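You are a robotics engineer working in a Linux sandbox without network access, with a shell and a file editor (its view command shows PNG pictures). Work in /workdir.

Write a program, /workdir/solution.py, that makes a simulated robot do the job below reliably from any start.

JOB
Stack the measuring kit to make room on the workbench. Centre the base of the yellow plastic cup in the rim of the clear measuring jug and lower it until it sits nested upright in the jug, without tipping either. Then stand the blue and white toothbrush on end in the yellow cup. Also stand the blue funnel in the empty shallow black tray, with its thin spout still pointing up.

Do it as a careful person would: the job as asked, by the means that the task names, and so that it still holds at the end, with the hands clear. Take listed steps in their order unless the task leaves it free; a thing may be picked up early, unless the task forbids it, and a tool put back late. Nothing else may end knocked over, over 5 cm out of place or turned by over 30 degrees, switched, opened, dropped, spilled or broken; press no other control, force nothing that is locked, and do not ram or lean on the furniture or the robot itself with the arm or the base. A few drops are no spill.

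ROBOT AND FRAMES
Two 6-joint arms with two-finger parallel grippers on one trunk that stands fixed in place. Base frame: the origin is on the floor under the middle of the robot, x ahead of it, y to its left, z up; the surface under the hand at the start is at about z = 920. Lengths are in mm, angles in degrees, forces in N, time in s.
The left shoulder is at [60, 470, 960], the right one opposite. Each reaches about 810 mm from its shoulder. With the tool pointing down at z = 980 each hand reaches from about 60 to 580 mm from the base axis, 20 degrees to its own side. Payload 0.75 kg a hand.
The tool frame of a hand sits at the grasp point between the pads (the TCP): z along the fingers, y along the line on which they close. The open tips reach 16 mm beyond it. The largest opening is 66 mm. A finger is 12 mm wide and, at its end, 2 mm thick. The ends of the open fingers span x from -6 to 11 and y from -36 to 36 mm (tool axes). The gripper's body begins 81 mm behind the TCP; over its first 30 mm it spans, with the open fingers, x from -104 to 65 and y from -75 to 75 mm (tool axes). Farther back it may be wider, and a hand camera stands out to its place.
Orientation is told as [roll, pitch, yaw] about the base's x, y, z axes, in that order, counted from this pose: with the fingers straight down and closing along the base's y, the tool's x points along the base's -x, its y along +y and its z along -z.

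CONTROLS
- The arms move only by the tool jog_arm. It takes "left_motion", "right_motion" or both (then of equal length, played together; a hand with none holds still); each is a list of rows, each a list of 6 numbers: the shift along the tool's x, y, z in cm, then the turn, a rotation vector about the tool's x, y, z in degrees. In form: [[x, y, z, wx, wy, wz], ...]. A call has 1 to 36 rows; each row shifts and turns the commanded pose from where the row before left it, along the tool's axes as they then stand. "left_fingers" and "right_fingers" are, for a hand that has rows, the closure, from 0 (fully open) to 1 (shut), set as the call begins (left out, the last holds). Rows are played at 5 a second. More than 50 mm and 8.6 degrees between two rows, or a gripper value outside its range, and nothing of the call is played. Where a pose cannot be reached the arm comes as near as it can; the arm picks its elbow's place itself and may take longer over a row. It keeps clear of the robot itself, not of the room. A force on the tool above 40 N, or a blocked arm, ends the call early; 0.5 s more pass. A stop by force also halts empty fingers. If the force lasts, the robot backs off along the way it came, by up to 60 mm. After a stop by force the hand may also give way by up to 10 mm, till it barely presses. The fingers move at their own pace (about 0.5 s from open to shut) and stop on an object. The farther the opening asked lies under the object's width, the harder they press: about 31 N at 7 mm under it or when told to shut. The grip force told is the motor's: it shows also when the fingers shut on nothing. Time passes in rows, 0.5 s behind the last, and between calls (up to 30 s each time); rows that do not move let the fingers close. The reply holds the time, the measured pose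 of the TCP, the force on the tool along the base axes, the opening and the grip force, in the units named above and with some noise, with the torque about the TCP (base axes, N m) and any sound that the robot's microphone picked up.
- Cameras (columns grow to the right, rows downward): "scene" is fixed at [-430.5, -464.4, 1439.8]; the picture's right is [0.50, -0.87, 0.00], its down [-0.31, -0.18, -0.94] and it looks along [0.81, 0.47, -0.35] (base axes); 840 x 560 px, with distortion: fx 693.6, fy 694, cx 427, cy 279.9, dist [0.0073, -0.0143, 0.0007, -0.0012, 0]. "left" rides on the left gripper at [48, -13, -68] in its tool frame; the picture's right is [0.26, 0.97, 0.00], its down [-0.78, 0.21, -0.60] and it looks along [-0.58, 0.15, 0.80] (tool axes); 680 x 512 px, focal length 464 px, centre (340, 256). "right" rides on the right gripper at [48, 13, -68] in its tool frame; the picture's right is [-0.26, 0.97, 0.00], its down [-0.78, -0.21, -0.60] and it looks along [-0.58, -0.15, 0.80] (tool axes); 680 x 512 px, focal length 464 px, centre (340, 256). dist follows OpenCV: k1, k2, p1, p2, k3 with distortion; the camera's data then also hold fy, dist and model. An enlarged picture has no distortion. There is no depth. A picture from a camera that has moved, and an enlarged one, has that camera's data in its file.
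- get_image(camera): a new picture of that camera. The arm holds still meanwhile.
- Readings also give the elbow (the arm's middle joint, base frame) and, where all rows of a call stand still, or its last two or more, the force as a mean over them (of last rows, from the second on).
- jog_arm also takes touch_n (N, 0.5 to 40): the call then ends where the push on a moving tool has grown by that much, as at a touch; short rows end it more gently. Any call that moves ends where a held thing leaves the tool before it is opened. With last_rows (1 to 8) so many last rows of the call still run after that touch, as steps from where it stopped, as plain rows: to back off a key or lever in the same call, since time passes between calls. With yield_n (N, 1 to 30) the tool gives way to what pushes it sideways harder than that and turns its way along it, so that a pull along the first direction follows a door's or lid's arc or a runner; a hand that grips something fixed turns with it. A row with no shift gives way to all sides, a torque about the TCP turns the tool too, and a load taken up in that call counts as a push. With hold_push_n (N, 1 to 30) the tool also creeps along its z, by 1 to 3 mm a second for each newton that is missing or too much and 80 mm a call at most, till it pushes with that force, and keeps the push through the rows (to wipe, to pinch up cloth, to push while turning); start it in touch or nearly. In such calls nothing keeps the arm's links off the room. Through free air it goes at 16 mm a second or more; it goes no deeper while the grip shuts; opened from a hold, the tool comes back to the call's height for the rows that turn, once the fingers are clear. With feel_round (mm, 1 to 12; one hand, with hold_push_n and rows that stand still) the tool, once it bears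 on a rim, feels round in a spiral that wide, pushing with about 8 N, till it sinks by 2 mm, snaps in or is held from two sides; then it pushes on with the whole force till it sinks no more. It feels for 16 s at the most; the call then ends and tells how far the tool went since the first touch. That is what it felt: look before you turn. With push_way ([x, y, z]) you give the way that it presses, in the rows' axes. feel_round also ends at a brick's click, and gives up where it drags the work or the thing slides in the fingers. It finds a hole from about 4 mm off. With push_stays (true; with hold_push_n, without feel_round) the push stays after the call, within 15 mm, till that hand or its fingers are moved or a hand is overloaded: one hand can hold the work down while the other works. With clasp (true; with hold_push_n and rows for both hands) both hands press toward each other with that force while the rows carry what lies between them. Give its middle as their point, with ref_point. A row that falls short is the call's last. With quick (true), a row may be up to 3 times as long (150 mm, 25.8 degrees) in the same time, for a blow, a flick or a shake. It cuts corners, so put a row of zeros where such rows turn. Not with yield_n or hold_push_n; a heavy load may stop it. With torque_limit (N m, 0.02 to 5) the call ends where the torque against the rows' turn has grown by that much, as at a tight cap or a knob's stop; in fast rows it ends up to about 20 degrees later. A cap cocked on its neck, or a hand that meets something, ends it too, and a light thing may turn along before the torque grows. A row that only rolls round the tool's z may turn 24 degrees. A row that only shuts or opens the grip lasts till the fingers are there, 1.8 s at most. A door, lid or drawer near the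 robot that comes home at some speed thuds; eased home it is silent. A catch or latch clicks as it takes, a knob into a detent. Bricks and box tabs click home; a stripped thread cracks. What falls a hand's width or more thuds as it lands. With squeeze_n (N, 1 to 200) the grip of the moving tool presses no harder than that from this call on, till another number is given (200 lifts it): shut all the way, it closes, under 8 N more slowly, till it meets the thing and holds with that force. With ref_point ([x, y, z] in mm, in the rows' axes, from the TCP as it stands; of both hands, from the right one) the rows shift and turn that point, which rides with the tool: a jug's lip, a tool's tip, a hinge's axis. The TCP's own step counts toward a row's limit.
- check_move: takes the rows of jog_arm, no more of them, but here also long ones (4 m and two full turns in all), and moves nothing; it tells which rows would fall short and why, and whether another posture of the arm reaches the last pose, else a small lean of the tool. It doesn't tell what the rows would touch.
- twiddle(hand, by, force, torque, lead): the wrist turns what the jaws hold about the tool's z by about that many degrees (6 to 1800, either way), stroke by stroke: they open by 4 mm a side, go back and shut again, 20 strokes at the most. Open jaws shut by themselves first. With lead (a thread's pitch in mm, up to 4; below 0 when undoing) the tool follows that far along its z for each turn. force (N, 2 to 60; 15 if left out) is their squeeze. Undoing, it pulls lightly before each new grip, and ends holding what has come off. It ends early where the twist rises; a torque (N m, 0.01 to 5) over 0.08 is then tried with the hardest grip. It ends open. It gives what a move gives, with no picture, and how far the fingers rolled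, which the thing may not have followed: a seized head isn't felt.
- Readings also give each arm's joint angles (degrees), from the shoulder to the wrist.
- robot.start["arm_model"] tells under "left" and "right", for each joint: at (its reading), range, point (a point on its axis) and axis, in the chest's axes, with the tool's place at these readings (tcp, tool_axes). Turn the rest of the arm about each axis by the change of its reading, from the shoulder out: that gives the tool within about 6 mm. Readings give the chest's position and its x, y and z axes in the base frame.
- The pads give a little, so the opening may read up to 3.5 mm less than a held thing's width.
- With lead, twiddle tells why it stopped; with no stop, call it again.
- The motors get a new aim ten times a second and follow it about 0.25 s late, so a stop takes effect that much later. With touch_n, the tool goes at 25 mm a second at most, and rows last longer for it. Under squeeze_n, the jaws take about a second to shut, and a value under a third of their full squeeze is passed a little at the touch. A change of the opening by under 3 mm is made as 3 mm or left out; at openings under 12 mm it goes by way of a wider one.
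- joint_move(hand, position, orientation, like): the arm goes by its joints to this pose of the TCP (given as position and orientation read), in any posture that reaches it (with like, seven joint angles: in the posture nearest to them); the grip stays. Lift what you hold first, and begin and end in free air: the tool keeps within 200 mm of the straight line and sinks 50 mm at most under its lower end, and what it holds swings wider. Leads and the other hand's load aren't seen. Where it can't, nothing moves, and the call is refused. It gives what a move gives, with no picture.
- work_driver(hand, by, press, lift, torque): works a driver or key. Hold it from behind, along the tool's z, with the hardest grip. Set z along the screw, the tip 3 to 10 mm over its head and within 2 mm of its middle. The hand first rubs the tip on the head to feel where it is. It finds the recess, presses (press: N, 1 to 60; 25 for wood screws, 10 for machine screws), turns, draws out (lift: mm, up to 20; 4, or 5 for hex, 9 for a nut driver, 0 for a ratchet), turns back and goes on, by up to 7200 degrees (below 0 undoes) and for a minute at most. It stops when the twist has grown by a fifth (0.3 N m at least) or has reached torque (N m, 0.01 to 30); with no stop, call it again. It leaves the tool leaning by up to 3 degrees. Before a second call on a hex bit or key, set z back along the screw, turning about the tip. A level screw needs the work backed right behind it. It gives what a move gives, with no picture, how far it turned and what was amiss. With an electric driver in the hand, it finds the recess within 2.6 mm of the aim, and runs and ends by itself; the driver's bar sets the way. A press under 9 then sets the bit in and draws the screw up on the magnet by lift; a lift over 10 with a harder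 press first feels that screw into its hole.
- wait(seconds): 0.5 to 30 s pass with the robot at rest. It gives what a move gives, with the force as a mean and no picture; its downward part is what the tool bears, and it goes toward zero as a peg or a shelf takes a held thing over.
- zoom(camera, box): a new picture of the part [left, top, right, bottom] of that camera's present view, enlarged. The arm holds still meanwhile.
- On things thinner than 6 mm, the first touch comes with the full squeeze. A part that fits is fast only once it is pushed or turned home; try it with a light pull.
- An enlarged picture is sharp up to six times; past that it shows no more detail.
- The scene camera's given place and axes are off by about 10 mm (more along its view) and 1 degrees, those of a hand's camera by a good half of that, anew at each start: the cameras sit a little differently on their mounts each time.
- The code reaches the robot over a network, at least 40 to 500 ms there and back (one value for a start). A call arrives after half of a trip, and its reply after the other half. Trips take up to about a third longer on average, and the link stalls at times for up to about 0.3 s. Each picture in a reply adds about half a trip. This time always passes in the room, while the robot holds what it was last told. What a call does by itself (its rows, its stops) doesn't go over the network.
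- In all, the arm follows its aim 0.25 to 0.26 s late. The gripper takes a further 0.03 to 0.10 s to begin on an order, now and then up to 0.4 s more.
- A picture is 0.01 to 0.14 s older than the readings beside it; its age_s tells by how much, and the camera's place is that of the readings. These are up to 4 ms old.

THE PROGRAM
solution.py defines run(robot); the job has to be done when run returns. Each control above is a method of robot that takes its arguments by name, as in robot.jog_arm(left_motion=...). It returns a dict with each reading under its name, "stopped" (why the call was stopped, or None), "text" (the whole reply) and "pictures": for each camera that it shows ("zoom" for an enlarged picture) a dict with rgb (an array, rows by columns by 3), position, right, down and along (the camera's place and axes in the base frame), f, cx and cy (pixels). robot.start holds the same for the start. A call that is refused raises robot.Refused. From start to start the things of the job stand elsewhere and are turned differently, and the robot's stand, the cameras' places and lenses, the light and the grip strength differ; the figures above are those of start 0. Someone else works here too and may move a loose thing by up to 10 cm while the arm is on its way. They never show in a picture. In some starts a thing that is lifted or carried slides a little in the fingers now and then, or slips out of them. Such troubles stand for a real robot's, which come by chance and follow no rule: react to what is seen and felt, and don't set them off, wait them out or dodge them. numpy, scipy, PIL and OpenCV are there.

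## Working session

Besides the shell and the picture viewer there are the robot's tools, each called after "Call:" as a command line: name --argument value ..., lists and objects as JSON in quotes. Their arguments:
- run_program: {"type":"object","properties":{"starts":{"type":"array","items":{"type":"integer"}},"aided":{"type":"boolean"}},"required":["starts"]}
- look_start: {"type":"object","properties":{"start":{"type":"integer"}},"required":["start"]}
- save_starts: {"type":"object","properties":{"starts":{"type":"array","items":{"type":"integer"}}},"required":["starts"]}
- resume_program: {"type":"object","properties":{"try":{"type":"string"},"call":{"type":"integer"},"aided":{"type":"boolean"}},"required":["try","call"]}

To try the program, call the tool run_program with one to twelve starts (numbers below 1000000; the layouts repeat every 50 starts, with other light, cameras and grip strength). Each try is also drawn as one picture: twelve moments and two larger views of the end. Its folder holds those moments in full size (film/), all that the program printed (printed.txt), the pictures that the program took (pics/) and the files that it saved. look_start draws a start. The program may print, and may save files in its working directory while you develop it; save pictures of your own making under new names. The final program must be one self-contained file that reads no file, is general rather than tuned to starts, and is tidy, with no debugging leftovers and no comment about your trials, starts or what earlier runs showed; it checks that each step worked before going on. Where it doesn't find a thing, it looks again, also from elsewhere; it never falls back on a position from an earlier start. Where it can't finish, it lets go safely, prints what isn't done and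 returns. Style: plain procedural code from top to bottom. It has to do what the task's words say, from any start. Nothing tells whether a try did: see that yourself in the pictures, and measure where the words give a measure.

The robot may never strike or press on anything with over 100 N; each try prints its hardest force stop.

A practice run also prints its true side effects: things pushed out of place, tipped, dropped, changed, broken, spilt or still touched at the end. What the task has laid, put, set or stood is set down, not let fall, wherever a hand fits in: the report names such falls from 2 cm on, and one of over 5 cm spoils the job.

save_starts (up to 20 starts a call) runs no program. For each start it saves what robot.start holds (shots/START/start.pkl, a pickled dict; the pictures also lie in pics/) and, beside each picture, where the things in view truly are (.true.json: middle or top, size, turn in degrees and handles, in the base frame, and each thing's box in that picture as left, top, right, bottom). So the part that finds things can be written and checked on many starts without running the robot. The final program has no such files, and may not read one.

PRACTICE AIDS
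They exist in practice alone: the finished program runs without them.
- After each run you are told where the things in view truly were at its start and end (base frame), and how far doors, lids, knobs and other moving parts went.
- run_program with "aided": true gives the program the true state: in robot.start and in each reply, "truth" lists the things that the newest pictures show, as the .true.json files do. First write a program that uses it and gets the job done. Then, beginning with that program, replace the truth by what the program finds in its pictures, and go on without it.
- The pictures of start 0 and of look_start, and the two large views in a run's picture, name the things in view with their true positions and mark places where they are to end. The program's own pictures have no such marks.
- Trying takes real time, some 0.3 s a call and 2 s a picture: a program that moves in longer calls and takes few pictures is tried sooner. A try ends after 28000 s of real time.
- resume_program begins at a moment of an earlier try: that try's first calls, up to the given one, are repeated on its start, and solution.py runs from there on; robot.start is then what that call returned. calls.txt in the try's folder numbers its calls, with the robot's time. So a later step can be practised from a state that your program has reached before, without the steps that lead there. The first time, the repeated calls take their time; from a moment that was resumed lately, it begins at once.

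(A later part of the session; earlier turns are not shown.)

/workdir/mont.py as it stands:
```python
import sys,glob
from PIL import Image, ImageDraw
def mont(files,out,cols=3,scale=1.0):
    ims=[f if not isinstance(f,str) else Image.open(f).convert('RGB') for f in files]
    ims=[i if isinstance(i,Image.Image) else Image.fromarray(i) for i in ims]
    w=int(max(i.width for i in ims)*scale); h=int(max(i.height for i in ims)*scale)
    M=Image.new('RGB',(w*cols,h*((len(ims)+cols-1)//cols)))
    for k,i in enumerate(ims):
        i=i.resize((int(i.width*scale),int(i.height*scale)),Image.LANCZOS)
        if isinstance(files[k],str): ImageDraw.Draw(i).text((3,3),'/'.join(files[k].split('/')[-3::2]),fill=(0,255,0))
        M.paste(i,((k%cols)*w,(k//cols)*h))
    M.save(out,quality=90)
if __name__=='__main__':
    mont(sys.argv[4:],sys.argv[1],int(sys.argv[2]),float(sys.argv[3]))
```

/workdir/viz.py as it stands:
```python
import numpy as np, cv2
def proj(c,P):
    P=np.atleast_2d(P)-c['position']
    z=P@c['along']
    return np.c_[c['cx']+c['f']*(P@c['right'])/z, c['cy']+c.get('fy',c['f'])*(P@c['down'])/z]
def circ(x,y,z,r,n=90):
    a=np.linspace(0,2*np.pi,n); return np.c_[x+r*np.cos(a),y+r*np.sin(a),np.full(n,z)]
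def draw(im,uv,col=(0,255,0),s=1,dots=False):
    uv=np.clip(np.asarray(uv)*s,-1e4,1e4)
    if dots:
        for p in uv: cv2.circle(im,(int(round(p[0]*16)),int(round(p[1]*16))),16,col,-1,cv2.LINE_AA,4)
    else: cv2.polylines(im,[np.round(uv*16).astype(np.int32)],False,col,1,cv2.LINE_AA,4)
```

View /workdir/v/a.jpg

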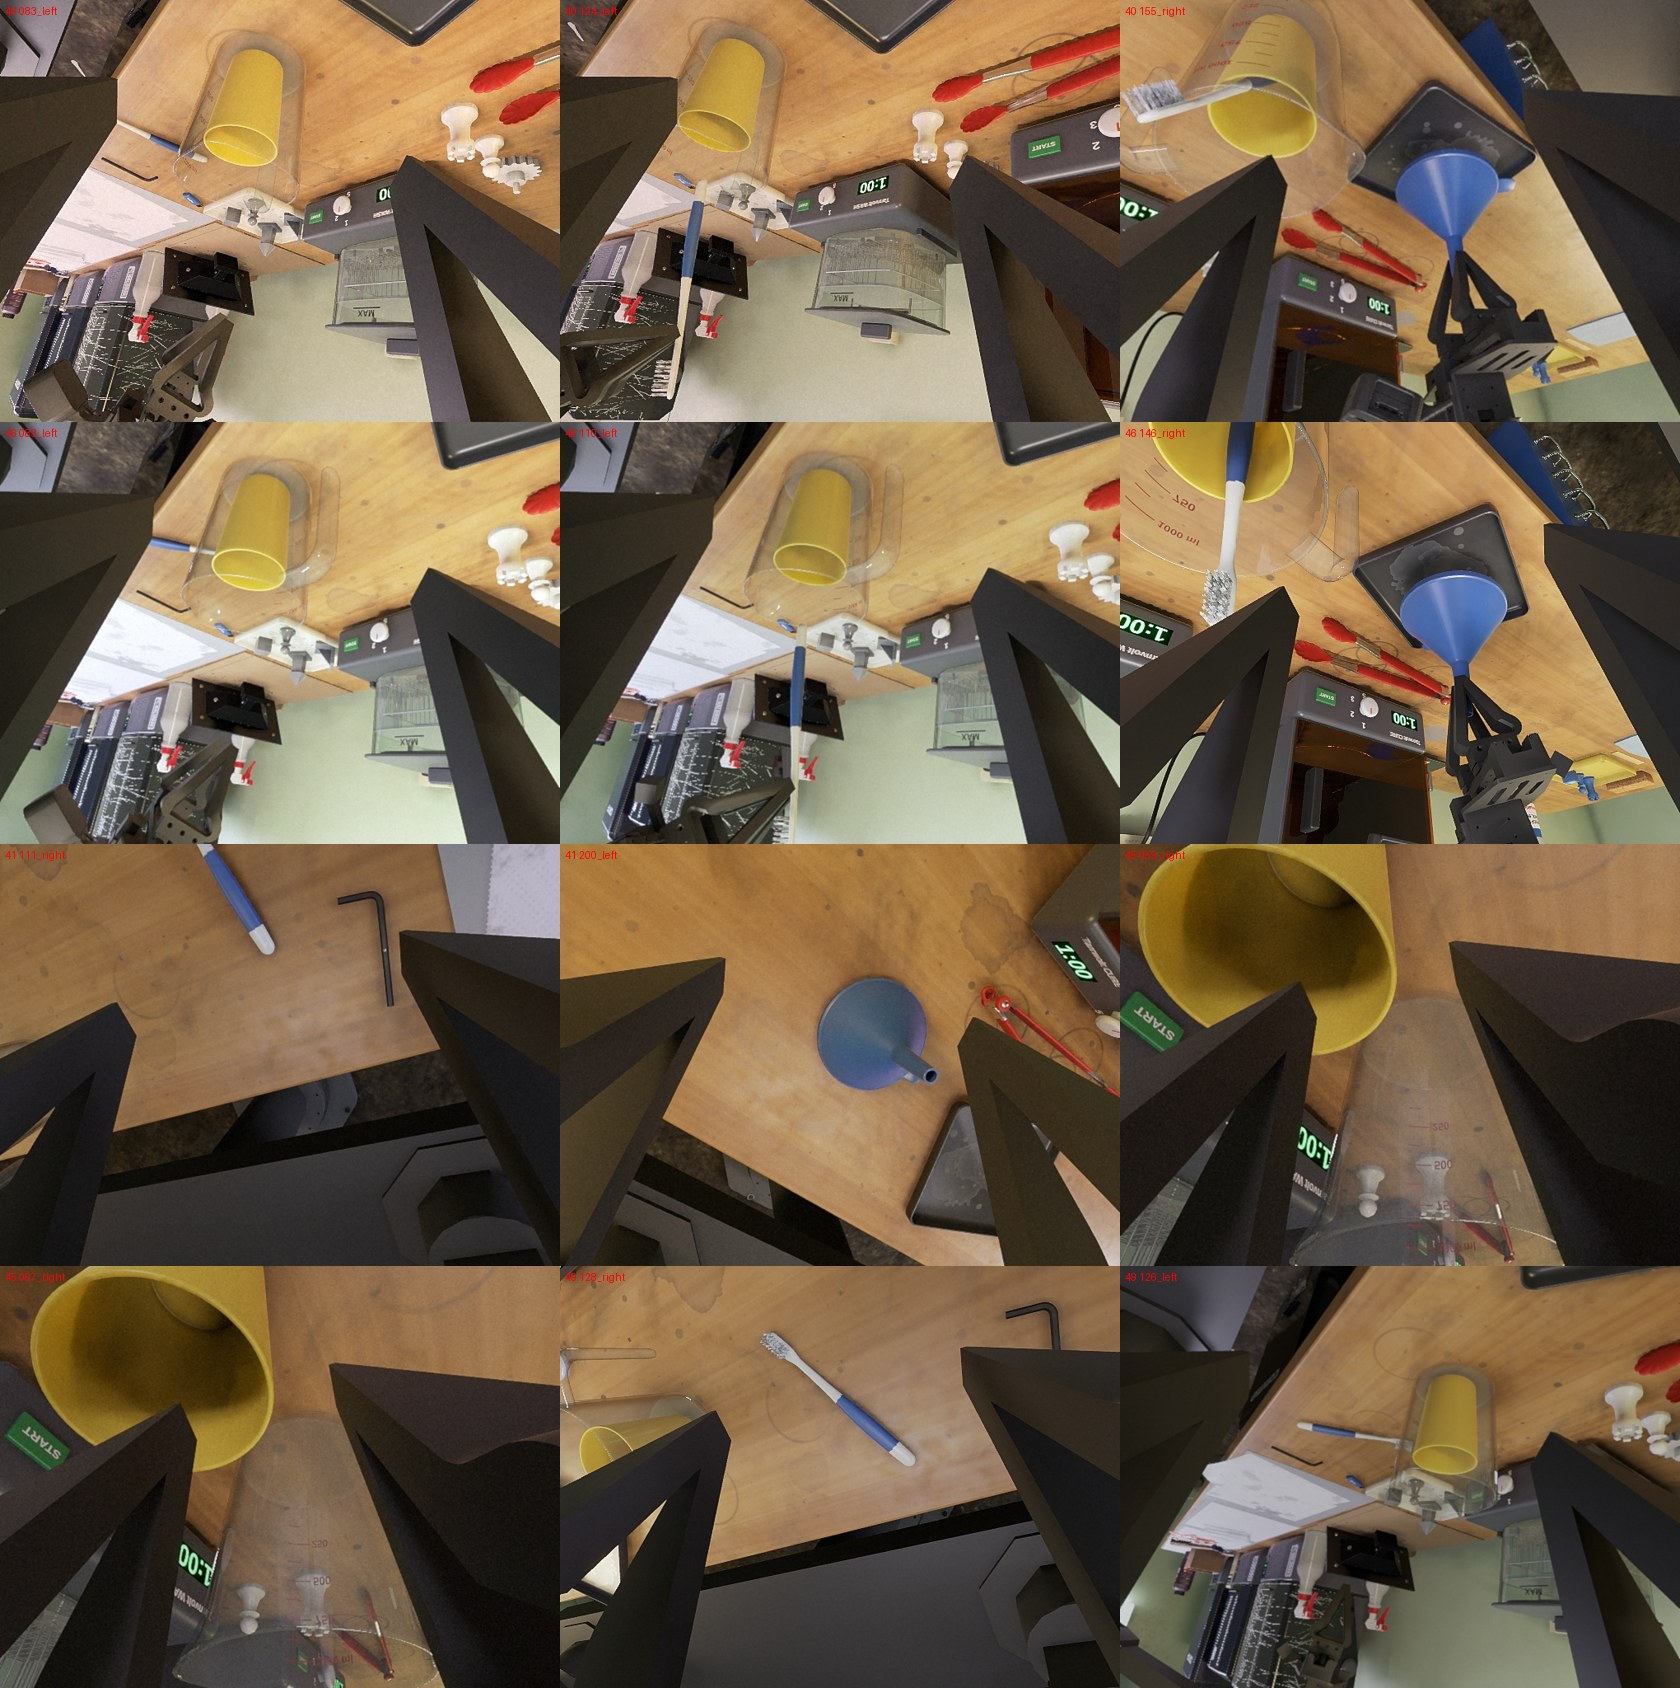

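```bash
cd /workdir && python3 -c "
from PIL import Image, ImageDraw
fs=['073_right','077_right','078_left','081_right','082_left','084_right','085_left','092_right','094_right','096_left','120_left','131_right']
M=Image.new('RGB',(1680,1688))
for i,f in enumerate(fs):
    im=Image.open(f'runs/020_start45/pics/{f}.png').convert('RGB'); im.thumbnail((560,422)); ImageDraw.Draw(im).text((5,5),f,fill=(255,0,0)); M.paste(im,((i%3)*560,(i//3)*422))
M.save('v/a.jpg',quality=88)
"; sed -n 50,112p runs/020_start45/calls.txt | tr '\n' ';'
```

```text
50 90.1 s jog_arm;51 91.4 s jog_arm;52 92.7 s jog_arm;53 94.0 s jog_arm;54 94.2 s get_image;55 96.5 s jog_arm;56 97.8 s jog_arm;57 99.5 s jog_arm;58 101.3 s jog_arm;59 101.5 s get_image;60 105.0 s jog_arm;61 108.4 s jog_arm;62 108.6 s get_image;63 108.9 s get_image;64 110.5 s jog_arm;65 110.7 s get_image;66 111.1 s get_image;67 112.7 s jog_arm;68 113.0 s get_image;69 113.3 s get_image;70 117.0 s jog_arm;71 119.0 s jog_arm;72 120.9 s jog_arm;73 126.6 s jog_arm;74 126.8 s get_image;75 129.1 s jog_arm;76 129.3 s get_image;77 130.8 s jog_arm;78 131.0 s get_image;79 134.4 s jog_arm;80 134.6 s get_image;81 142.3 s jog_arm;82 145.3 s jog_arm;83 145.5 s get_image;84 147.6 s jog_arm;85 148.9 s jog_arm;86 149.2 s get_image;87 150.8 s jog_arm;88 152.8 s jog_arm;89 154.5 s jog_arm;90 156.2 s jog_arm;91 157.9 s jog_arm;92 163.0 s jog_arm;93 171.0 s jog_arm;94 174.1 s jog_arm;95 174.3 s get_image;96 175.8 s jog_arm;97 176.1 s get_image;98 179.6 s jog_arm;99 181.8 s jog_arm;100 183.5 s jog_arm;101 185.6 s jog_arm;102 187.4 s jog_arm;103 188.5 s jog_arm;104 196.9 s jog_arm;105 204.0 s jog_arm;106 204.2 s get_image;107 210.6 s jog_arm;108 210.8 s get_image;109 214.2 s jog_arm;110 214.5 s get_image;111 220.6 s jog_arm;112 220.9 s get_image;
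```

View /workdir/v/a.jpg

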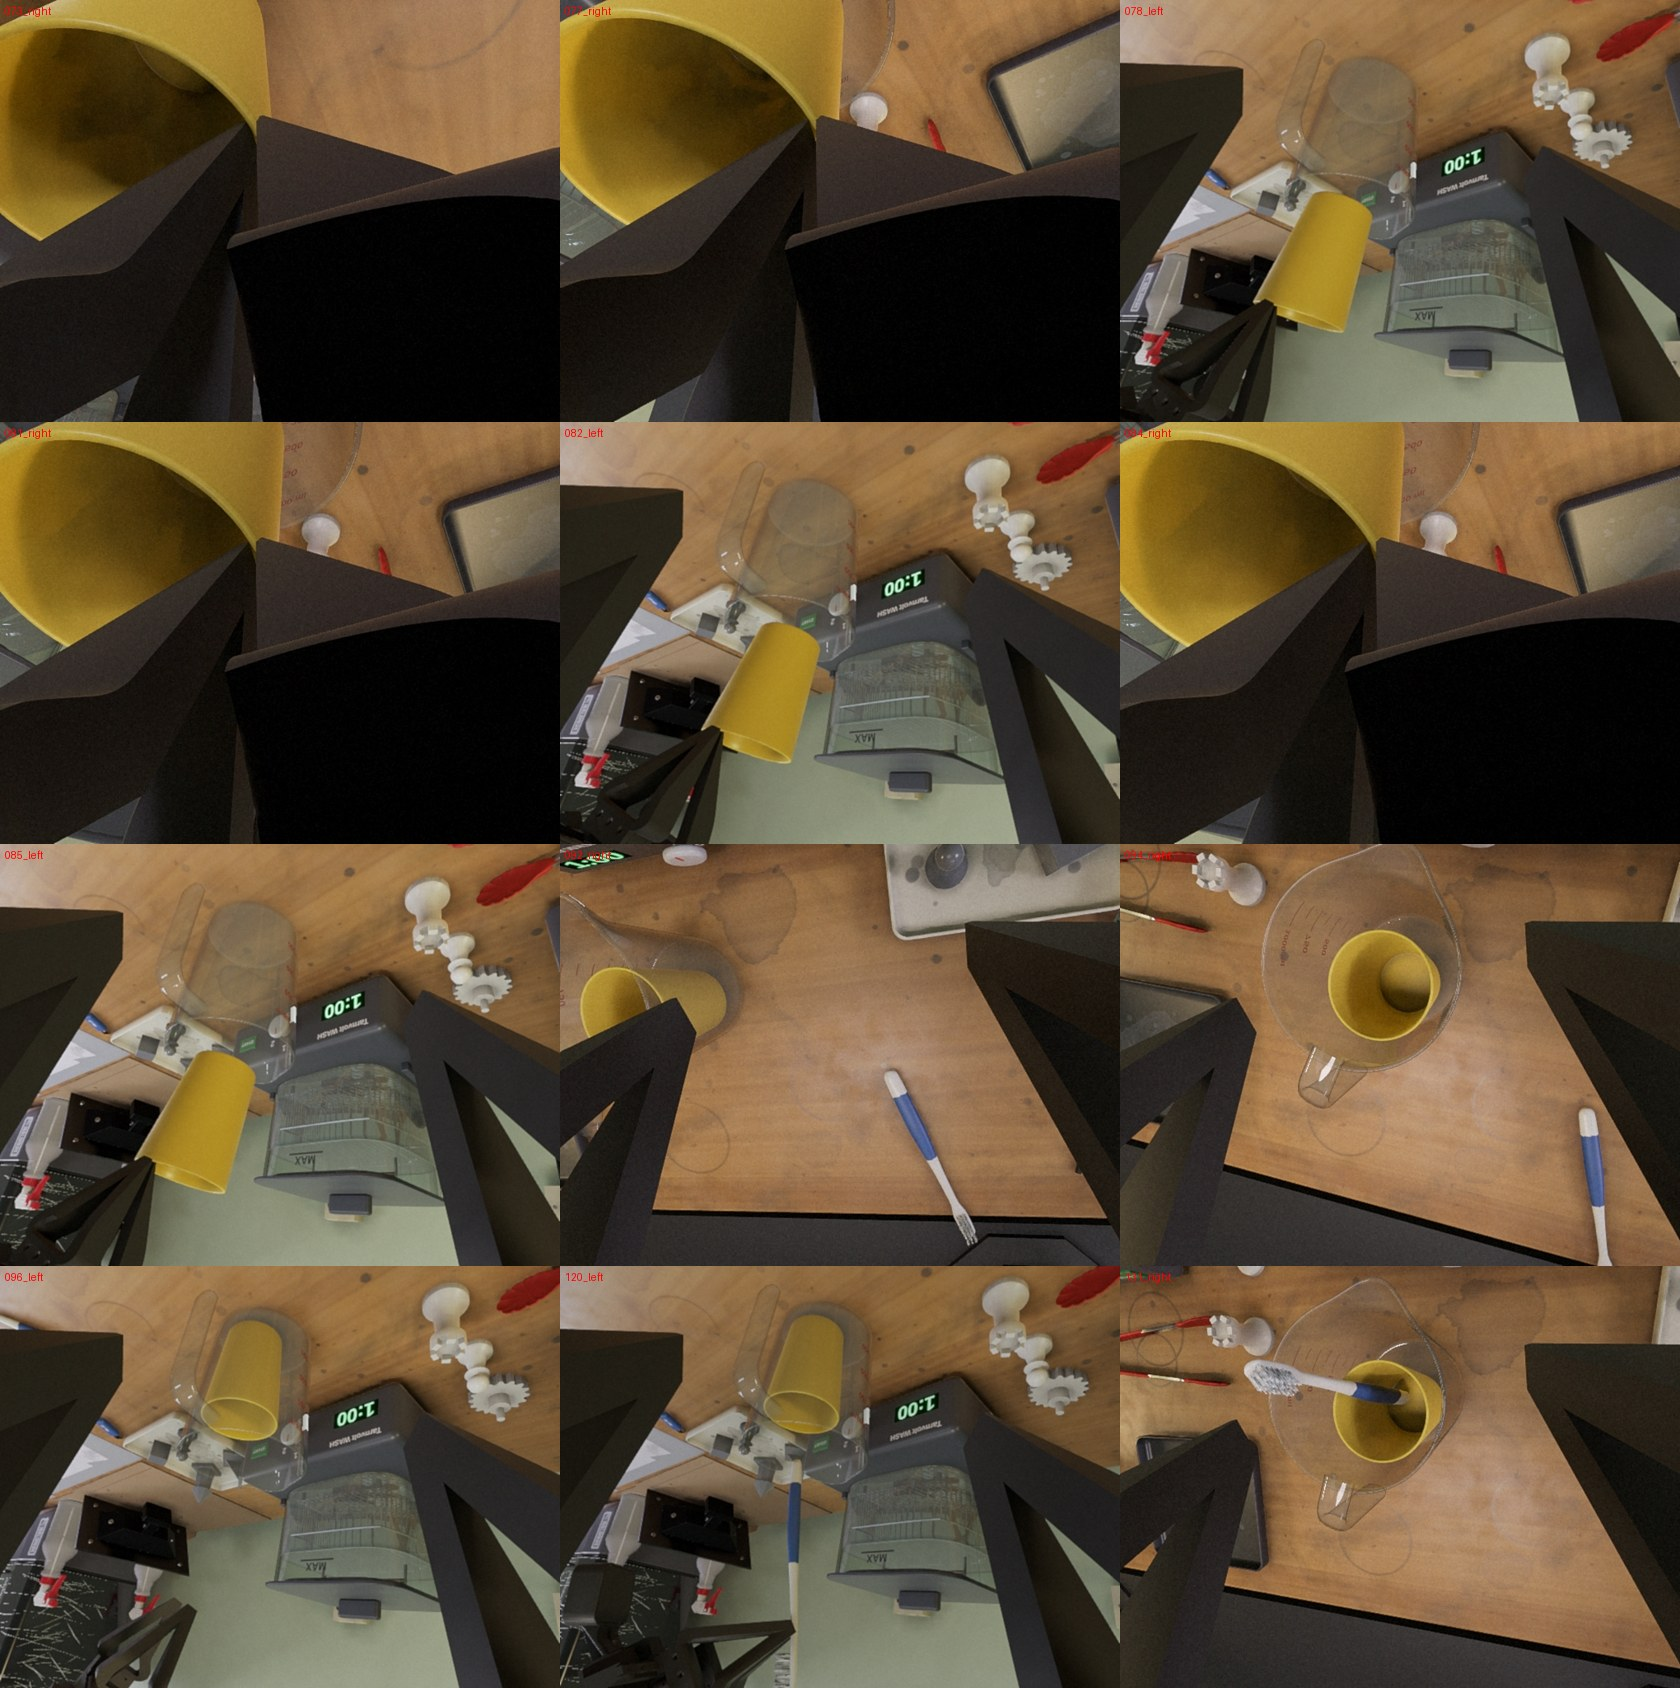

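```bash
cd /workdir && sed -n 736,792p solution.py; grep -n "^TIP\|^BENCH\|^TRAVEL\|^OPENING" solution.py; grep -n "^def play" -A32 solution.py; cat runs/020_start45/pics/084_right.json; ls; cat mk.sh final.sh
```

```text
def raised(pose, height):
    return pose[0] + height * UP, pose[1]


def relative(frame, pose):
    return frame[1].T @ (pose[0] - frame[0]), frame[1].T @ pose[1]


def carried(frame, held):
    return placed(frame, held[0]), frame[1] @ held[1]


def aimed(arm, point, pixel, axes, z):
    """The tool pose with these axes, at the height z, whose camera shows a point at this pixel."""
    view = arm['views'][0]
    lens, way = (view['position'] - view['tool'][0]), rays(view, np.array([pixel], float))[0]
    lens, way = (axes @ view['tool'][1].T @ vector for vector in (lens, way))
    return point - way * (point[2] - z - lens[2]) / way[2] - lens, axes


def plan_descent(arm, held, jug):
    """Tool poses that bring the cup from over the jug's rim down to its floor, and their cost."""
    hand, cup = hand_points(arm, 6), placed(held, CUP[0][1])

    def pose_at(x, height):
        axes = attitude(x[4], x[2], 0, x[3])
        position = jug + [x[0], x[1], 0] - axes @ held[0]
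        return position + UP * (BENCH + height - np.min(position[2] + cup @ axes[2])), axes

    def errors(x, height, before):
        pose = pose_at(x, height)
        touch = [into_jug(placed(pose, hand), jug, 5), into_jug(placed(pose, cup), jug, 3)]
        lean = np.degrees(carried(pose, held)[1][:2, 2])
        return np.r_[x[:2] / 2.5, lean / 7, touch, solve(arm, *pose, 4)[1],
                     (x - before) / [15, 15, 12, 12, 15]]

    x, poses, cost = np.array([0, 0, 8, 0, bearing(jug - arm['shoulder']) + 15]), [], 0
    for height in (1, 15, 35, 60, 85, 110, 135, 160):
        found = least_squares(errors, x, args=(height, x), max_nfev=40)
        x, cost = found.x, cost + found.cost
        poses.append(pose_at(x, height))
    return poses[::-1], cost


def plan_cup_grasp(arm, scene):
    """A pinch on the cup's wall, deep if it may be, that is clear of other things and suits the way into the jug."""
    cup, jug, options = scene['cup'], scene['jug'][0], []
    for pitch, height in product(range(4, 35, 6), (80, 86)):
        grasps = []
        for turned in range(-75, 110, 15):
            yaw = bearing(cup[0] - arm['shoulder']) + turned
            grasp = tip_pose(cup[0] + height * UP + 34.3 * heading(yaw + 90), attitude(yaw, pitch, 0, -4.5))
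            grasps.append((crowding(arm, scene, grasp, 34) + abs(turned - 25) / 30, grasp))
        cost, grasp = min(grasps, key=lambda option: option[0])
        options.append((cost + plan_descent(arm, relative(grasp, cup), jug)[1] + height, grasp))
    return min(options, key=lambda option: option[0])[1]

14:BENCH, TRAVEL = 920.0, 1160.0
23:TIP = np.array([4.2, 0.0, 15.5])
24:TIP_CORNERS = np.array([[9.0, -33, 15.5], [-0.7, -33, 15.8], [9.0, 33, 15.5], [-0.7, 33, 15.8]])
25:OPENING, REACH = 66.0, 601.0
167:def play(arm, path, gap=None, learn=True, slack=False):
168-    """Drive through joint angles, aiming past each by the joint's lag, or not if slack. False if stopped."""
169-    hand, at, rows, commands = arm['hand'], arm['q'].copy(), [], []
170-    command, moved, start = arm['command'].copy(), np.zeros(6, bool), tip(arm)
171-    for q in path:
172-        step = q - arm['offset'] - at
173-        active = np.abs(step) > 0.07
174-        arm['way'] = np.where(active, np.sign(step), arm['way'] * (not slack))
175-        at[active] += step[active]
176-        moved |= active
177-        aim = np.where(active | slack, at - arm['lag'][:, 0] + arm['way'] * arm['lag'][:, 1], command)
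178-        new = rows_between(forward(arm, command), forward(arm, aim))
179-        commands += [command + (aim - command) * (k + 1) / len(new) for k in range(len(new))]
180-        rows, command = rows + new, aim
181-    fingers = {} if gap is None else {hand + '_fingers': 1 - gap / OPENING}
182-    for k in range(0, len(rows), 36):
183-        try:
184-            reply = arm['robot'].jog_arm(**{hand + '_motion': rows[k:k + 36]}, **fingers)
185-        except arm['robot'].Refused as reason:
186-            print(f'{hand} arm refused: {reason}')
187-            return False
188-        take_readings(arm, reply)
189-        arm['command'] = commands[k:k + 36][-1]
190-        if reply['stopped']:
191-            print(f'{hand} arm stopped: {reply["stopped"]}')
192-            arm['command'] = arm['q'] - arm['lag'][:, 0]
193-            arm['doubt'] += np.diag([0.5, 0.0])
194-            return False
195-    if learn:
196-        learn_lag(arm, moved, np.linalg.norm(tip(arm) - start))
197-    return True
198-
199-
{"position": [403.5, -213.1, 1234.1], "right": [-0.8113, 0.5443, -0.2135], "down": [0.183, 0.5832, 0.7915], "along": [0.5553, 0.603, -0.5727], "f": 464.2, "cx": 340.0, "cy": 256.0, "age_s": 0.041}ba.py
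ba2.py
base.py
cc.py
chk.py
core.py
core_v1.py
core_v2.py
core_v3.py
cov.py
ct.py
dev.py
dp.py
exp1.py
exp2.py
final.sh
fing.py
gaps.py
ih.py
ih2.py
ih3.py
items.pkl
job.py
job_v1.py
job_v2.py
job_v3.py
job_v4.py
kin.py
kin2.py
layouts.pkl
lg.py
mk.sh
mont.py
pd.py
pics
poses.py
rp.py
runs
sab.py
see.py
see_v1.py
see_v2.py
see_v3.py
shots
show.py
solution.py
solution_015.py
solution_017.py
st.py
st2.py
stands.pkl
start0
t.py
tf.py
tg.py
tr.py
v
viz.py
cat core.py see.py job.py dev.py > solution.py
cat core.py see.py job.py | grep -v '#D$' > solution.py
python -c "import ast;ast.parse(open('solution.py').read())" && grep -n "print(" solution.py
```

```bash
cd /workdir && cp solution.py solution_020.py && cp job.py job_v5.py && cat dev.py; cat lg.py; grep -n "#D$" job.py | head -40; grep -n "^def look" -A28 solution.py; grep -n "^def set_fingers" -A14 solution.py; grep -n "^def fit" -A42 solution.py
```

```text
# ---- development wrapper
import pickle, time, traceback
_run = run
LOG = []
WATCHED = ('plastic cup', 'jug^', 'measuring jug', 'cleaning toothbrush', 'funnel', 'draining tray')
_print = print
_F = []
def print(*a):
    if not _F: _F.append(open('dev.txt', 'w'))
    _print('[%d]' % (len(LOG) - 1), *a, file=_F[0], flush=True)
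    if str(a[0]).startswith('NOT'): _print(*a)
class _Rec:
    def __init__(s, robot):
        s._r = robot; s.start = robot.start; s.Refused = robot.Refused; s.truth = {}; s._t(robot.start); LOG.append(('start', None, robot.start))
    def _t(s, r):
        for t in r.get('truth') or []:
            n = t['name'] + ('^' if 'top' in t else ''); o = s.truth.get(n); s.truth[n] = t
            if n in WATCHED and (o is None or o.get('centre') != t.get('centre') or o.get('top') != t.get('top') or o.get('tilt') != t.get('tilt')):
                if o is not None: print('      T', n, t.get('centre', t.get('top')), 'tilt', t.get('tilt'), 'yaw', t.get('yaw'))
    def __getattr__(s, n):
        def f(**k):
            r = getattr(s._r, n)(**k); LOG.append((n, k, r)); s._t(r); return r
        return f
def run(robot):
    np.set_printoptions(suppress=True, linewidth=200, precision=1)
    try: _run(_Rec(robot))
    except Exception: print(traceback.format_exc()); raise
    finally:
        for n, k, r in LOG[1:]:
            for p in r.get('pictures', {}).values(): p['rgb'] = cv2.imencode('.png', p['rgb'])[1]
        pickle.dump(LOG, open('log.pkl', 'wb'))

def angle(a, b):
    return np.degrees(np.arccos(np.clip(unit(a) @ unit(b), -1, 1)))


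import sys,re
run=sys.argv[1]; lo,hi=(int(sys.argv[2]),int(sys.argv[3])) if len(sys.argv)>2 else (0,9999)
for l in open(f'runs/{run}/dev.txt'):
    m=re.match(r'\[(\d+)\]',l)
    if not m or lo<=int(m[1])<=hi: print(re.sub(r'(\d\.\d\d)\d+',r'\1',re.sub(r'\s+',' ',l.replace('cleaning tooth','').replace('plastic ','').replace('.0,',',').replace('.0]',']')))[:150])
240:        print('post', name, seen and scene[name][0] - seen[0])  #D
257:    print('watch', name, seen and seen[0] - scene[name][0], seen is hidden)  #D
285:        print('close', name, agree, round(share, 2), seen[0] - scene[name][0], angle(seen[1][:, 2], UP))  #D
305:    print('gap', arm['gap'])  #D
319:    print('in hand', len(fits), agree, round(share, 2), now[0], now[1][:, 2] * 57.3, 'was', held[0], held[1][:, 2] * 57.3, 'gap', arm['gap'])  #D
338:    print('brush in hand', round(score, 2), now[0], now[1][:, 2] * 57.3, 'was', held[0], held[1][:, 2] * 57.3, 'gap', arm['gap'])  #D
383:    print('peek', seen and seen[0] - scene['jug'][0])  #D
418:    print('down', miss(arm, poses[7]))  #D
452:    print('brush down', miss(arm, grasp), angle(grasp[1][:, 2], -UP))  #D
454:    print('brush up', miss(arm, grasp))  #D
480:    print('down', miss(arm, poses[4]))  #D
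502:        print('brush cost', cost, fetch and fetch[2])  #D
553:    print('down', miss(arm, raised(above, -22)))  #D
579:        print('cal', arm['offset'], arm['mount'])  #D
270:def look(arm, picture=None):
271-    picture = picture or arm['robot'].get_image(camera=arm['hand'])['pictures'][arm['hand']]
272-    lens = np.array([[picture['f'], 0, picture['cx']], [0, picture.get('fy', picture['f']), picture['cy']], [0, 0, 1]])
273-    rgb = cv2.undistort(picture['rgb'], lens, np.array(picture['dist'])) if 'dist' in picture else picture['rgb']
274-    axes = Rotation.from_matrix(np.c_[picture['right'], picture['down'], picture['along']]).as_matrix()
275-    view = dict(rgb=balanced(rgb), lens=lens, q=arm['q'].copy(), read=(np.array(picture['position']), axes),
276-                read_tool=arm['read'], gap=arm['gap'], arm=arm)
277-    place_view(arm, view)
278-    return view
279-
280-
281-def project(view, points):
282-    seen = (points - view['position']) @ view['axes'] @ view['lens'].T
283-    return seen[..., :2] / np.maximum(seen[..., 2:], 1.0)
284-
285-
286-def rays(view, pixels):
287-    return np.c_[pixels, np.ones(len(pixels))] @ np.linalg.inv(view['lens']).T @ view['axes'].T
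288-
289-
290-def unproject(view, pixels, z=BENCH):
291-    way = rays(view, pixels)
292-    return view['position'] + way * (z - view['position'][2]) / way[:, 2:]
293-
294-
295-def plan_matrix(view, z, step, area):
296-    """Homography from a plan's pixels (columns along y, rows along x) to the picture's."""
297-    return view['lens'] @ view['axes'].T @ np.c_[[0, step, 0], [step, 0, 0], np.r_[area[0], z] - view['position']]
298-
--
1256:def look_round(robot, right, left):
1257-    """Calibrate both arms and find the things of the job."""
1258-    for arm in (right, left):
1259-        arm['views'] = [look(arm, robot.start['pictures'][arm['hand']])] + survey(arm)
1260-        calibrate(arm)
1261-    link(right, left)
1262-    scene = {name: FINDERS[name](arm['views'], WORKPLACE)
1263-             for arm, names in ((right, ('cup', 'jug', 'brush')), (left, ('funnel', 'tray'))) for name in names}
1264-    scene['heights'] = map_heights(right['views'] + left['views'])
1265-    if scene['cup']:
1266-        note_height(scene, scene['cup'], 55, 0)
1267-    return scene
1268-
1269-
1270-def run(robot):
1271-    right, left = new_arm(robot, 'right'), new_arm(robot, 'left')
1272-    scene = look_round(robot, right, left)
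1273-    nested = nest_cup(right, left, scene)
1274-    done = {'the cup nested in the jug': nested,
1275-            'the toothbrush stood in the cup': nested and stand_brush(right, left, scene),
1276-            'the funnel stood in the tray': stand_funnel(left, right, scene)}
1277-    for arm in (right, left):
1278-        travel(arm, station(arm, *SURVEY[0]), OPENING)
1279-    for step, worked in done.items():
1280-        print(('done: ' if worked else 'NOT done: ') + step)
244:def set_fingers(arm, gap):
245-    """Open or shut the fingers while the arm rests where it is, pushing on nothing."""
246-    return play(arm, [arm['q'] + arm['offset']] * 5, gap, learn=False, slack=True)
247-
248-
249-def tip_pose(point, axes):
250-    return point - axes @ TIP, axes
251-
252-
253-# ---------------------------------------------------------------- pictures
254-
255-def balanced(rgb):
256-    """The picture with its colours scaled so that the bench has the colour WOOD."""
257-    pixels = cv2.blur(rgb, (3, 3))[::3, ::3].reshape(-1, 3).astype(np.float32) + 2
258-    red, yellow = np.log(pixels[:, 0] / pixels[:, 1]), np.log(pixels[:, 1] / pixels[:, 2])
501:def fit(thing, pose, views, spread, frame=None, reaches=(30, 12, 4)):
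502-    """Fit a thing's outline to views. spread: how far it may shift along and turn about the axes of frame.
503-
504-    Returns the pose, the number of outline spots that agree, and their share of those in sight."""
505-    pivot, axes = frame or (pose[0], np.eye(3))
506-
507-    def moved(x):
508-        swing = rotation(axes @ (x[3:] * spread[3:]))
509-        return pivot + axes @ (x[:3] * spread[:3]) + swing @ (pose[0] - pivot), swing @ pose[1]
510-
511-    def errors(x, marks, scale):
512-        now = moved(x)
513-        apart = [np.sum((project(view, placed(now, spots)) - edges) * normals, axis=1)
514-                 for view, spots, normals, edges, _ in marks]
515-        return np.r_[x, softened(np.concatenate([[]] + apart) / scale)]
516-
517-    x = np.zeros(6)
518-    for reach in reaches:
519-        marks = [outline_marks(view, name, points, moved(x), reach) for view in views for name, points in thing
520-                 if np.min((placed(moved(x), points) - view['position']) @ view['axes'][:, 2]) > 15]
521-        x = least_squares(errors, x, args=(marks, 1 + reach / 5), max_nfev=15).x
522-    agree = np.sum(np.abs(errors(x, marks, 2.5)[6:]) < 1)
523-    return moved(x), agree, agree / max(sum(mark[4] for mark in marks), 1)
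524-
525-
526-def around(xy, reach):
527-    return np.array([xy[:2] - reach, xy[:2] + reach])
528-
529-
530-def evidence(views, name, height, step, area):
531-    """A plan of the level at this height: positive where the views show the colour, else negative."""
532-    return sum(plan(view, np.nan_to_num(2 * colour(view, name) - 1), BENCH + height, step, area) for view in views)
533-
534-
535-def stencil(reach, step, yaw=0):
536-    """How far each cell in a square of the plan lies from its middle, along and across the heading yaw."""
537-    cells = np.arange(-(reach // step), reach // step + 1) * step
538-    return np.tensordot(turn('z', -yaw)[:2, :2], np.meshgrid(cells, cells, indexing='ij'), 1)
539-
540-
541-def matched(image, kernel):
542-    return cv2.filter2D(image.astype(np.float32), -1, (kernel / np.abs(kernel).sum()).astype(np.float32),
543-                        borderType=cv2.BORDER_CONSTANT)
```

```bash
cd /workdir && sh mk.sh && wc -l solution.py
```

```text
1334 solution.py
```

Call:
run_program --starts '[45]' --aided true

```text
start 45: the program ran to its end; ended at 322 s after 158 calls; force stops 0; side effects: none; picture: runs/021_start45/film.png
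truly, at the start (base frame, mm): plastic cup middle [501.0, -303.0, 970.0], turned -5.0 degrees; cleaning toothbrush middle [319.0, -370.0, 928.0], turned -160.0 degrees; beaker top [501.0, -303.0, 924.0], turned -5.0 degrees; funnel middle [391.0, 355.0, 982.0], turned -121.0 degrees; draining tray top [371.0, 107.0, 922.0], turned 90.0 degrees; hex key middle [350.0, -490.0, 922.0], turned -10.0 degrees; usb stick middle [490.0, -510.0, 924.0], turned -30.0 degrees; wet cube middle [570.0, -480.0, 939.0], turned -70.0 degrees; wet pawn middle [570.0, -400.0, 949.0], turned -90.0 degrees; smudged paper towel middle [374.0, -736.0, 922.0], its own corners [[278.0, -563.0, 923.0], [208.0, -832.0, 896.0], [470.0, -909.0, 923.0], [547.0, -640.0, 923.0]], 100% lying open; measuring jug middle [489.0, -155.0, 992.0], turned 164.0 degrees; drip tray middle [630.0, -440.0, 929.0], turned -90.0 degrees; washer start key middle [619.0, -275.0, 966.0], slid to -0.0 (shut 0.0, open 2.0); silicone mat middle [418.0, -797.0, 921.0], its own corners [[270.0, -557.0, 921.0], [254.0, -1026.0, 921.0], [566.0, -1037.0, 921.0], [582.0, -568.0, 921.0]], 100% lying open; wet tower middle [670.0, -480.0, 960.0], turned -30.0 degrees; curing box door middle [624.0, 203.0, 1113.0], turned to 0.0 degrees (shut 0.0, open 110.0)
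truly, at the end (base frame, mm): plastic cup middle [495.0, -173.0, 974.0], turned -94.0 degrees; jug top [502.0, -159.0, 924.0], turned 164.0 degrees; cleaning toothbrush middle [512.0, -185.0, 1013.0], turned -44.0 degrees; beaker top [495.0, -173.0, 928.0], turned -94.0 degrees; funnel middle [369.0, 102.0, 986.0], turned -128.0 degrees; hex key middle [350.0, -490.0, 922.0], turned -10.0 degrees; usb stick middle [490.0, -510.0, 924.0], turned -30.0 degrees; wet cube middle [570.0, -480.0, 939.0], turned -70.0 degrees; wet pawn middle [570.0, -400.0, 949.0], turned -90.0 degrees; smudged paper towel middle [374.0, -736.0, 922.0], its own corners [[278.0, -563.0, 923.0], [208.0, -832.0, 896.0], [470.0, -909.0, 923.0], [547.0, -640.0, 923.0]], 100% lying open; curing box door middle [624.0, 203.0, 1113.0], turned to 0.0 degrees (shut 0.0, open 110.0); measuring jug middle [488.0, -155.0, 992.0], turned 164.0 degrees; drip tray middle [630.0, -440.0, 929.0], turned -90.0 degrees
truly, parts that move: washer start key slides from 0 (shut) to 2 (open) mm: -0 at the start, -0 to -0 on the way, -0 at the end; curing box door turns from 0 (shut) to 110 (open) degrees: 0 at the start, 0 to 0 on the way, 0 at the end; washer timer dial turns from 0 (shut) to 180 (open) degrees: 0 at the start, 0 to 0 on the way, 0 at the end; curing box timer dial turns from 0 (shut) to 180 (open) degrees: 0 at the start, 0 to 0 on the way, 0 at the end; curing box start key slides from 0 (shut) to 2 (open) mm: -0 at the start, -0 to -0 on the way, -0 at the end; bench scale tare button slides from 0 (shut) to 2 (open) mm: -0 at the start, -0 to -0 on the way, -0 at the end
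```

```bash
cd /workdir && cp solution_020.py solution.py && python3 lg.py 021_start45 40 100
```

```text
[41] close cup 105 1.01 [ 0.2 -0.1 0.5] 0.0 
[45] close cup 53 0.93 [-3.1 -7.2 9. ] 0.0 
[49] close cup 52 0.83 [-1.6 -3.8 5.1] 0.0 
[51] close cup 53 0.83 [-1.2 -1.6 1.9] 0.0 
[54] T cup [497, -310, 972] tilt 4 yaw -22.0 
[55] T cup [493, -310, 988] tilt 3 yaw -22.0 
[56] in hand 1 28 0.85 [ 12.6 -26.3 104.3] [ -7. -4.9 -56.7] was [ 18.9 -28.7 96.8] [ -9.8 -4.4 -56.3] gap 1.8 
[57] T cup [493, -308, 1134] tilt 4 yaw -21.0 
[58] T cup [487, -258, 1093] tilt 53 yaw -18.0 
[58] right arm stopped: stopped in row 10 (right hand): the held thing left the tool; the commanded pose is now the measured one 
[59] T cup [488, -243, 973] tilt 8 yaw -25.0 
[67] post jug [-0.8 1.6 0. ] 
[70] close cup 79 0.81 [-0.3 2.1 4.1] 0.0 
[73] close cup 49 0.82 [ 1.4 -4.4 2.7] 0.0 
[77] close cup 54 0.83 [-0.1 0.8 -0.5] 0.0 
[79] T cup [485, -244, 972] tilt 5 yaw -22.0 
[79] T jug^ [503, -157, 924] tilt None yaw 164.0 
[79] T measuring jug [489, -153, 992] tilt 0 yaw 164.0 
[80] T cup [482, -246, 987] tilt 5 yaw -22.0 
[80] T measuring jug [489, -153, 993] tilt 0 yaw 164.0 
[81] T cup [482, -246, 988] tilt 5 yaw -22.0 
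[81] in hand 1 30 0.97 [ 18.3 -28.1 103.5] [-10.2 -4. -56.2] was [ 28.3 -28.3 94.3] [-15.7 -4.5 -54.9] gap 2.1 
[82] T cup [488, -244, 1157] tilt 12 yaw -22.0 
[82] T measuring jug [489, -153, 992] tilt 0 yaw 164.0 
[83] T cup [490, -165, 1134] tilt 10 yaw -88.0 
[84] in hand 1 28 0.74 [ 14.1 -26.8 105.9] [ -7.7 -7.3 -56.3] was [ 18.3 -28.1 103.5] [-10.2 -4. -56.2] gap 1.8 
[85] watch jug None True 
[85] the jug does not show from the side 
[86] T cup [545, -314, 1133] tilt 9 yaw -88.0 
[87] peek [0. 1.6 0. ] 
[88] T cup [494, -173, 974] tilt 0 yaw -94.0 
[88] T jug^ [502, -159, 924] tilt None yaw 164.0 
[88] T measuring jug [488, -155, 992] tilt 0 yaw 164.0 
[88] right arm stopped: stopped in row 13 (right hand): the held thing left the tool; the commanded pose is now the measured one 
[95] post nested cup [-1.4 3.7 0. ] 
[97] brush cost 3.51 False 
[100] close brush 99 0.88 [-1.9 -1.3 0. ] 90.0 
```

```bash
cd /workdir && cat rp.py; sed -n 1,125p solution.py | grep -n "def \|^[A-Z]" ; grep -n "^def refit" -A12 solution.py; grep -n "^def calibrate" -A52 solution.py; grep -n "^def place_view" -A12 solution.py; grep cal runs/021_start45/dev.txt
```

```text
"""offline: rebuild calibrated views from a run's log"""
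import pickle,sys,os
exec(open('/workdir/core.py').read())
if os.path.exists('/workdir/see.py'): exec(open('/workdir/see.py').read())
from viz import draw
from mont import mont
np.set_printoptions(suppress=True,linewidth=200,precision=1)
def load(run,ncal=9,cache=True):
    L=pickle.load(open(f'/workdir/runs/{run}/log.pkl','rb'))
    class R: start=L[0][2]
    arms={h:new_arm(R,h) for h in ('right','left')}; V={'right':[],'left':[]}; T={}
    for k,(n,a,r) in enumerate(L):
        for t in r.get('truth') or []: T[t['name']+('^' if 'top' in t else '')]=t
        for h,arm in arms.items():
            if h+'_position' in r: take_readings(arm,r)
            if h in r.get('pictures',{}):
                p=r['pictures'][h]
                if p['rgb'].ndim<3: p['rgb']=cv2.imdecode(p['rgb'],1)
                v=look(arm,p); v['truth']=dict(T); v['call']=k; v['both']={g:(b['q'].copy(),b['read'],b['gap']) for g,b in arms.items()}; V[h].append(v)
    f=f'/workdir/runs/{run}/cal.pkl'; C=pickle.load(open(f,'rb')) if cache and os.path.exists(f) else {}
    for h,arm in arms.items():
        if len(V[h])>=ncal:
            arm['views']=V[h][:ncal]
            if h in C: find_fingers(arm); arm['offset'],arm['mount'],arm['left']=C[h]
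            else: arm['left']=calibrate(arm); C[h]=(arm['offset'],arm['mount'],arm['left'])
            for v in V[h]: place_view(arm,v)
    if len(C)==2:
        C['link']=link(arms['right'],arms['left'])
        for h,arm in arms.items():
            for v in V[h]: place_view(arm,v)
    arms['right']['link']=C.get('link')
    pickle.dump(C,open(f,'wb'))
    return arms,V
def u8(v): return np.clip(v['rgb'],0,255).astype(np.uint8)
def loop(P): return np.r_[P,P[:1]]

S8=[0,1,2,3,5,7,9,11,13,15,16,17]
def tru(v,n):
    t=v['truth'][n]; return np.array(t.get('centre',t.get('top'))),t.get('yaw')

def angle(a, b):
    return np.degrees(np.arccos(np.clip(unit(a) @ unit(b), -1, 1)))


3:Lengths are in mm and angles in degrees. Each arm first looks round the bench and calibrates
14:BENCH, TRAVEL = 920.0, 1160.0
15:UP = np.array([0.0, 0.0, 1.0])
16:DOWN = np.diag([-1.0, 1.0, -1.0])
17:WOOD = np.float32([160, 118, 70])
18:WORKPLACE = np.array([[200.0, -700.0], [840.0, 700.0]])
21:JOINT_LOW = np.array([-170.0, -100.0, 5.0, -170.0, 8.0, -172.0])
22:JOINT_HIGH = np.array([170.0, 67.0, 170.0, 170.0, 123.0, 172.0])
23:TIP = np.array([4.2, 0.0, 15.5])
24:TIP_CORNERS = np.array([[9.0, -33, 15.5], [-0.7, -33, 15.8], [9.0, 33, 15.5], [-0.7, 33, 15.8]])
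25:OPENING, REACH = 66.0, 601.0
28:SURVEY = [(5, 240, 1215, 0, 0), (28, 260, 1215, 0, 0), (50, 320, 1205, 0, 0),
35:def turn(axis, degrees):
42:def rotation(vector):
46:def turn_between(axes_from, axes_to):
50:def unit(vector):
54:def heading(degrees):
58:def bearing(vector):
62:def wrap(degrees, period=360):
66:def on_bench(xy, height=0.0):
70:def ring(radius, height, count=48):
75:def attitude(yaw, pitch, spin=0.0, roll=0.0):
80:def forward(arm, q):
89:def solve(arm, position, axes, margin=0.0):
105:def inverse(arm, position, axes):
111:def corrected(arm, q, position, axes):
119:def new_arm(robot, hand):
584:def refit(name, pose, view):
585-    """A thing's fit in a close view; the funnel may be propped up on one side."""
586-    if name == 'brush':
587-        return fit(BRUSH, pose, [view], [5, 5, 0, 0, 0, 3])
588-    fits = [fit(CUP if name == 'cup' else FUNNEL, pose, [view], [5, 5, 2, 0, 0, 0])]
589-    if name == 'funnel' and fits[0][2] < 0.6:
590-        fits += [fit(FUNNEL, (pose[0], rotation(8 * heading(yaw)) @ pose[1]), [view], [5, 5, 3, 3, 3, 0])
591-                 for yaw in range(0, 360, 60)]
592-    return max(fits, key=lambda found: found[1])
593-
594-
595-def find_tray(views, area):
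596-    """The tray's pose; its glossy floor may mirror a lamp, so its dark wall alone will do."""
386:def calibrate(arm):
387-    """Fit the joints' offsets and the camera's mounting so that the views agree on the bench and the fingertips."""
388-    views, corners = arm['views'], find_fingers(arm)
389-    spread = np.array([0.3, 0.3, 2.5, 2.5, 3.0, 4, 4, 4, 0.7, 0.7, 0.7])
390-
391-    def errors(x, matches):
392-        arm['offset'], arm['mount'] = np.r_[0, x[:5] * spread[:5]], x[5:] * spread[5:]
393-        for view in views:
394-            place_view(arm, view)
395-        tips = np.mean([project(view, view['tool'][0] + (TIP_CORNERS * [1, arm['side'], 1]) @ view['tool'][1].T)
396-                        for view in views], axis=0)
397-        spots = [(project(views[j], unproject(views[i], a)) - b).ravel() for i, j, a, b in matches]
398-        return np.r_[x, softened((tips - corners).ravel() / 1.5), softened(np.concatenate([[]] + spots))]
399-
400-    x = np.zeros(len(spread))
401-    for step, reach in ((1.6, 36), (1.0, 10)):
402-        grains = [grain(view, step) for view in views]
403-        matches = [(i, j, *found) for i in range(len(views)) for j in range(i)
404-                   if (found := match_grain(grains[i], grains[j], reach))]
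405-        x = least_squares(errors, x, args=(matches,), max_nfev=25).x
406-        errors(x, matches)
407-
408-
409-def link(right, left):
410-    """Fit both base joints' offsets so that the two arms agree on the bench between them."""
411-    grains = [[(view, grain(view, 1.3)) for view in arm['views']] for arm in (right, left)]
412-    matches = [(a, b, *found) for (a, first), (b, second) in product(*grains)
413-               if (found := match_grain(first, second, 24))]
414-
415-    def errors(x):
416-        right['offset'][0], left['offset'][0] = x
417-        for view in right['views'] + left['views']:
418-            place_view(view['arm'], view)
419-        apart = [(unproject(a, p) - unproject(b, q))[:, :2].ravel() for a, b, p, q in matches]
420-        return np.r_[x, softened(np.concatenate([[]] + apart))]
421-
422-    errors(least_squares(errors, np.zeros(2)).x)
423-
424-
425-def station(arm, towards, reach, z, pitch, spin):
426-    yaw = arm['side'] * towards
427-    return np.r_[(arm['shoulder'] + reach * heading(yaw))[:2], z], attitude(yaw, pitch, arm['side'] * spin)
428-
429-
430-def survey(arm):
431-    views = []
432-    for place in SURVEY:
433-        go(arm, station(arm, *place), speed=40, gap=OPENING, straight=False)
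434-        views.append(look(arm))
435-    return views
436-
437-
438-# ---------------------------------------------------------------- the things
264:def place_view(arm, view):
265-    position, axes = corrected(arm, view['q'], *view['read'])
266-    view['position'], view['axes'] = position + axes @ arm['mount'][:3], axes @ rotation(arm['mount'][3:])
267-    view['tool'] = corrected(arm, view['q'], *view['read_tool'])
268-
269-
270-def look(arm, picture=None):
271-    picture = picture or arm['robot'].get_image(camera=arm['hand'])['pictures'][arm['hand']]
272-    lens = np.array([[picture['f'], 0, picture['cx']], [0, picture.get('fy', picture['f']), picture['cy']], [0, 0, 1]])
273-    rgb = cv2.undistort(picture['rgb'], lens, np.array(picture['dist'])) if 'dist' in picture else picture['rgb']
274-    axes = Rotation.from_matrix(np.c_[picture['right'], picture['down'], picture['along']]).as_matrix()
275-    view = dict(rgb=balanced(rgb), lens=lens, q=arm['q'].copy(), read=(np.array(picture['position']), axes),
276-                read_tool=arm['read'], gap=arm['gap'], arm=arm)
[16] cal [ 0.  -0.4  0.3  3.  -2.  -2.7] [3.1 2.8 9.  0.1 0.6 0.1]
[32] cal [0.  0.1 0.  4.5 1.3 0.9] [ 1.3  4.8 10.1  0.4  0.1  0.3]
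```

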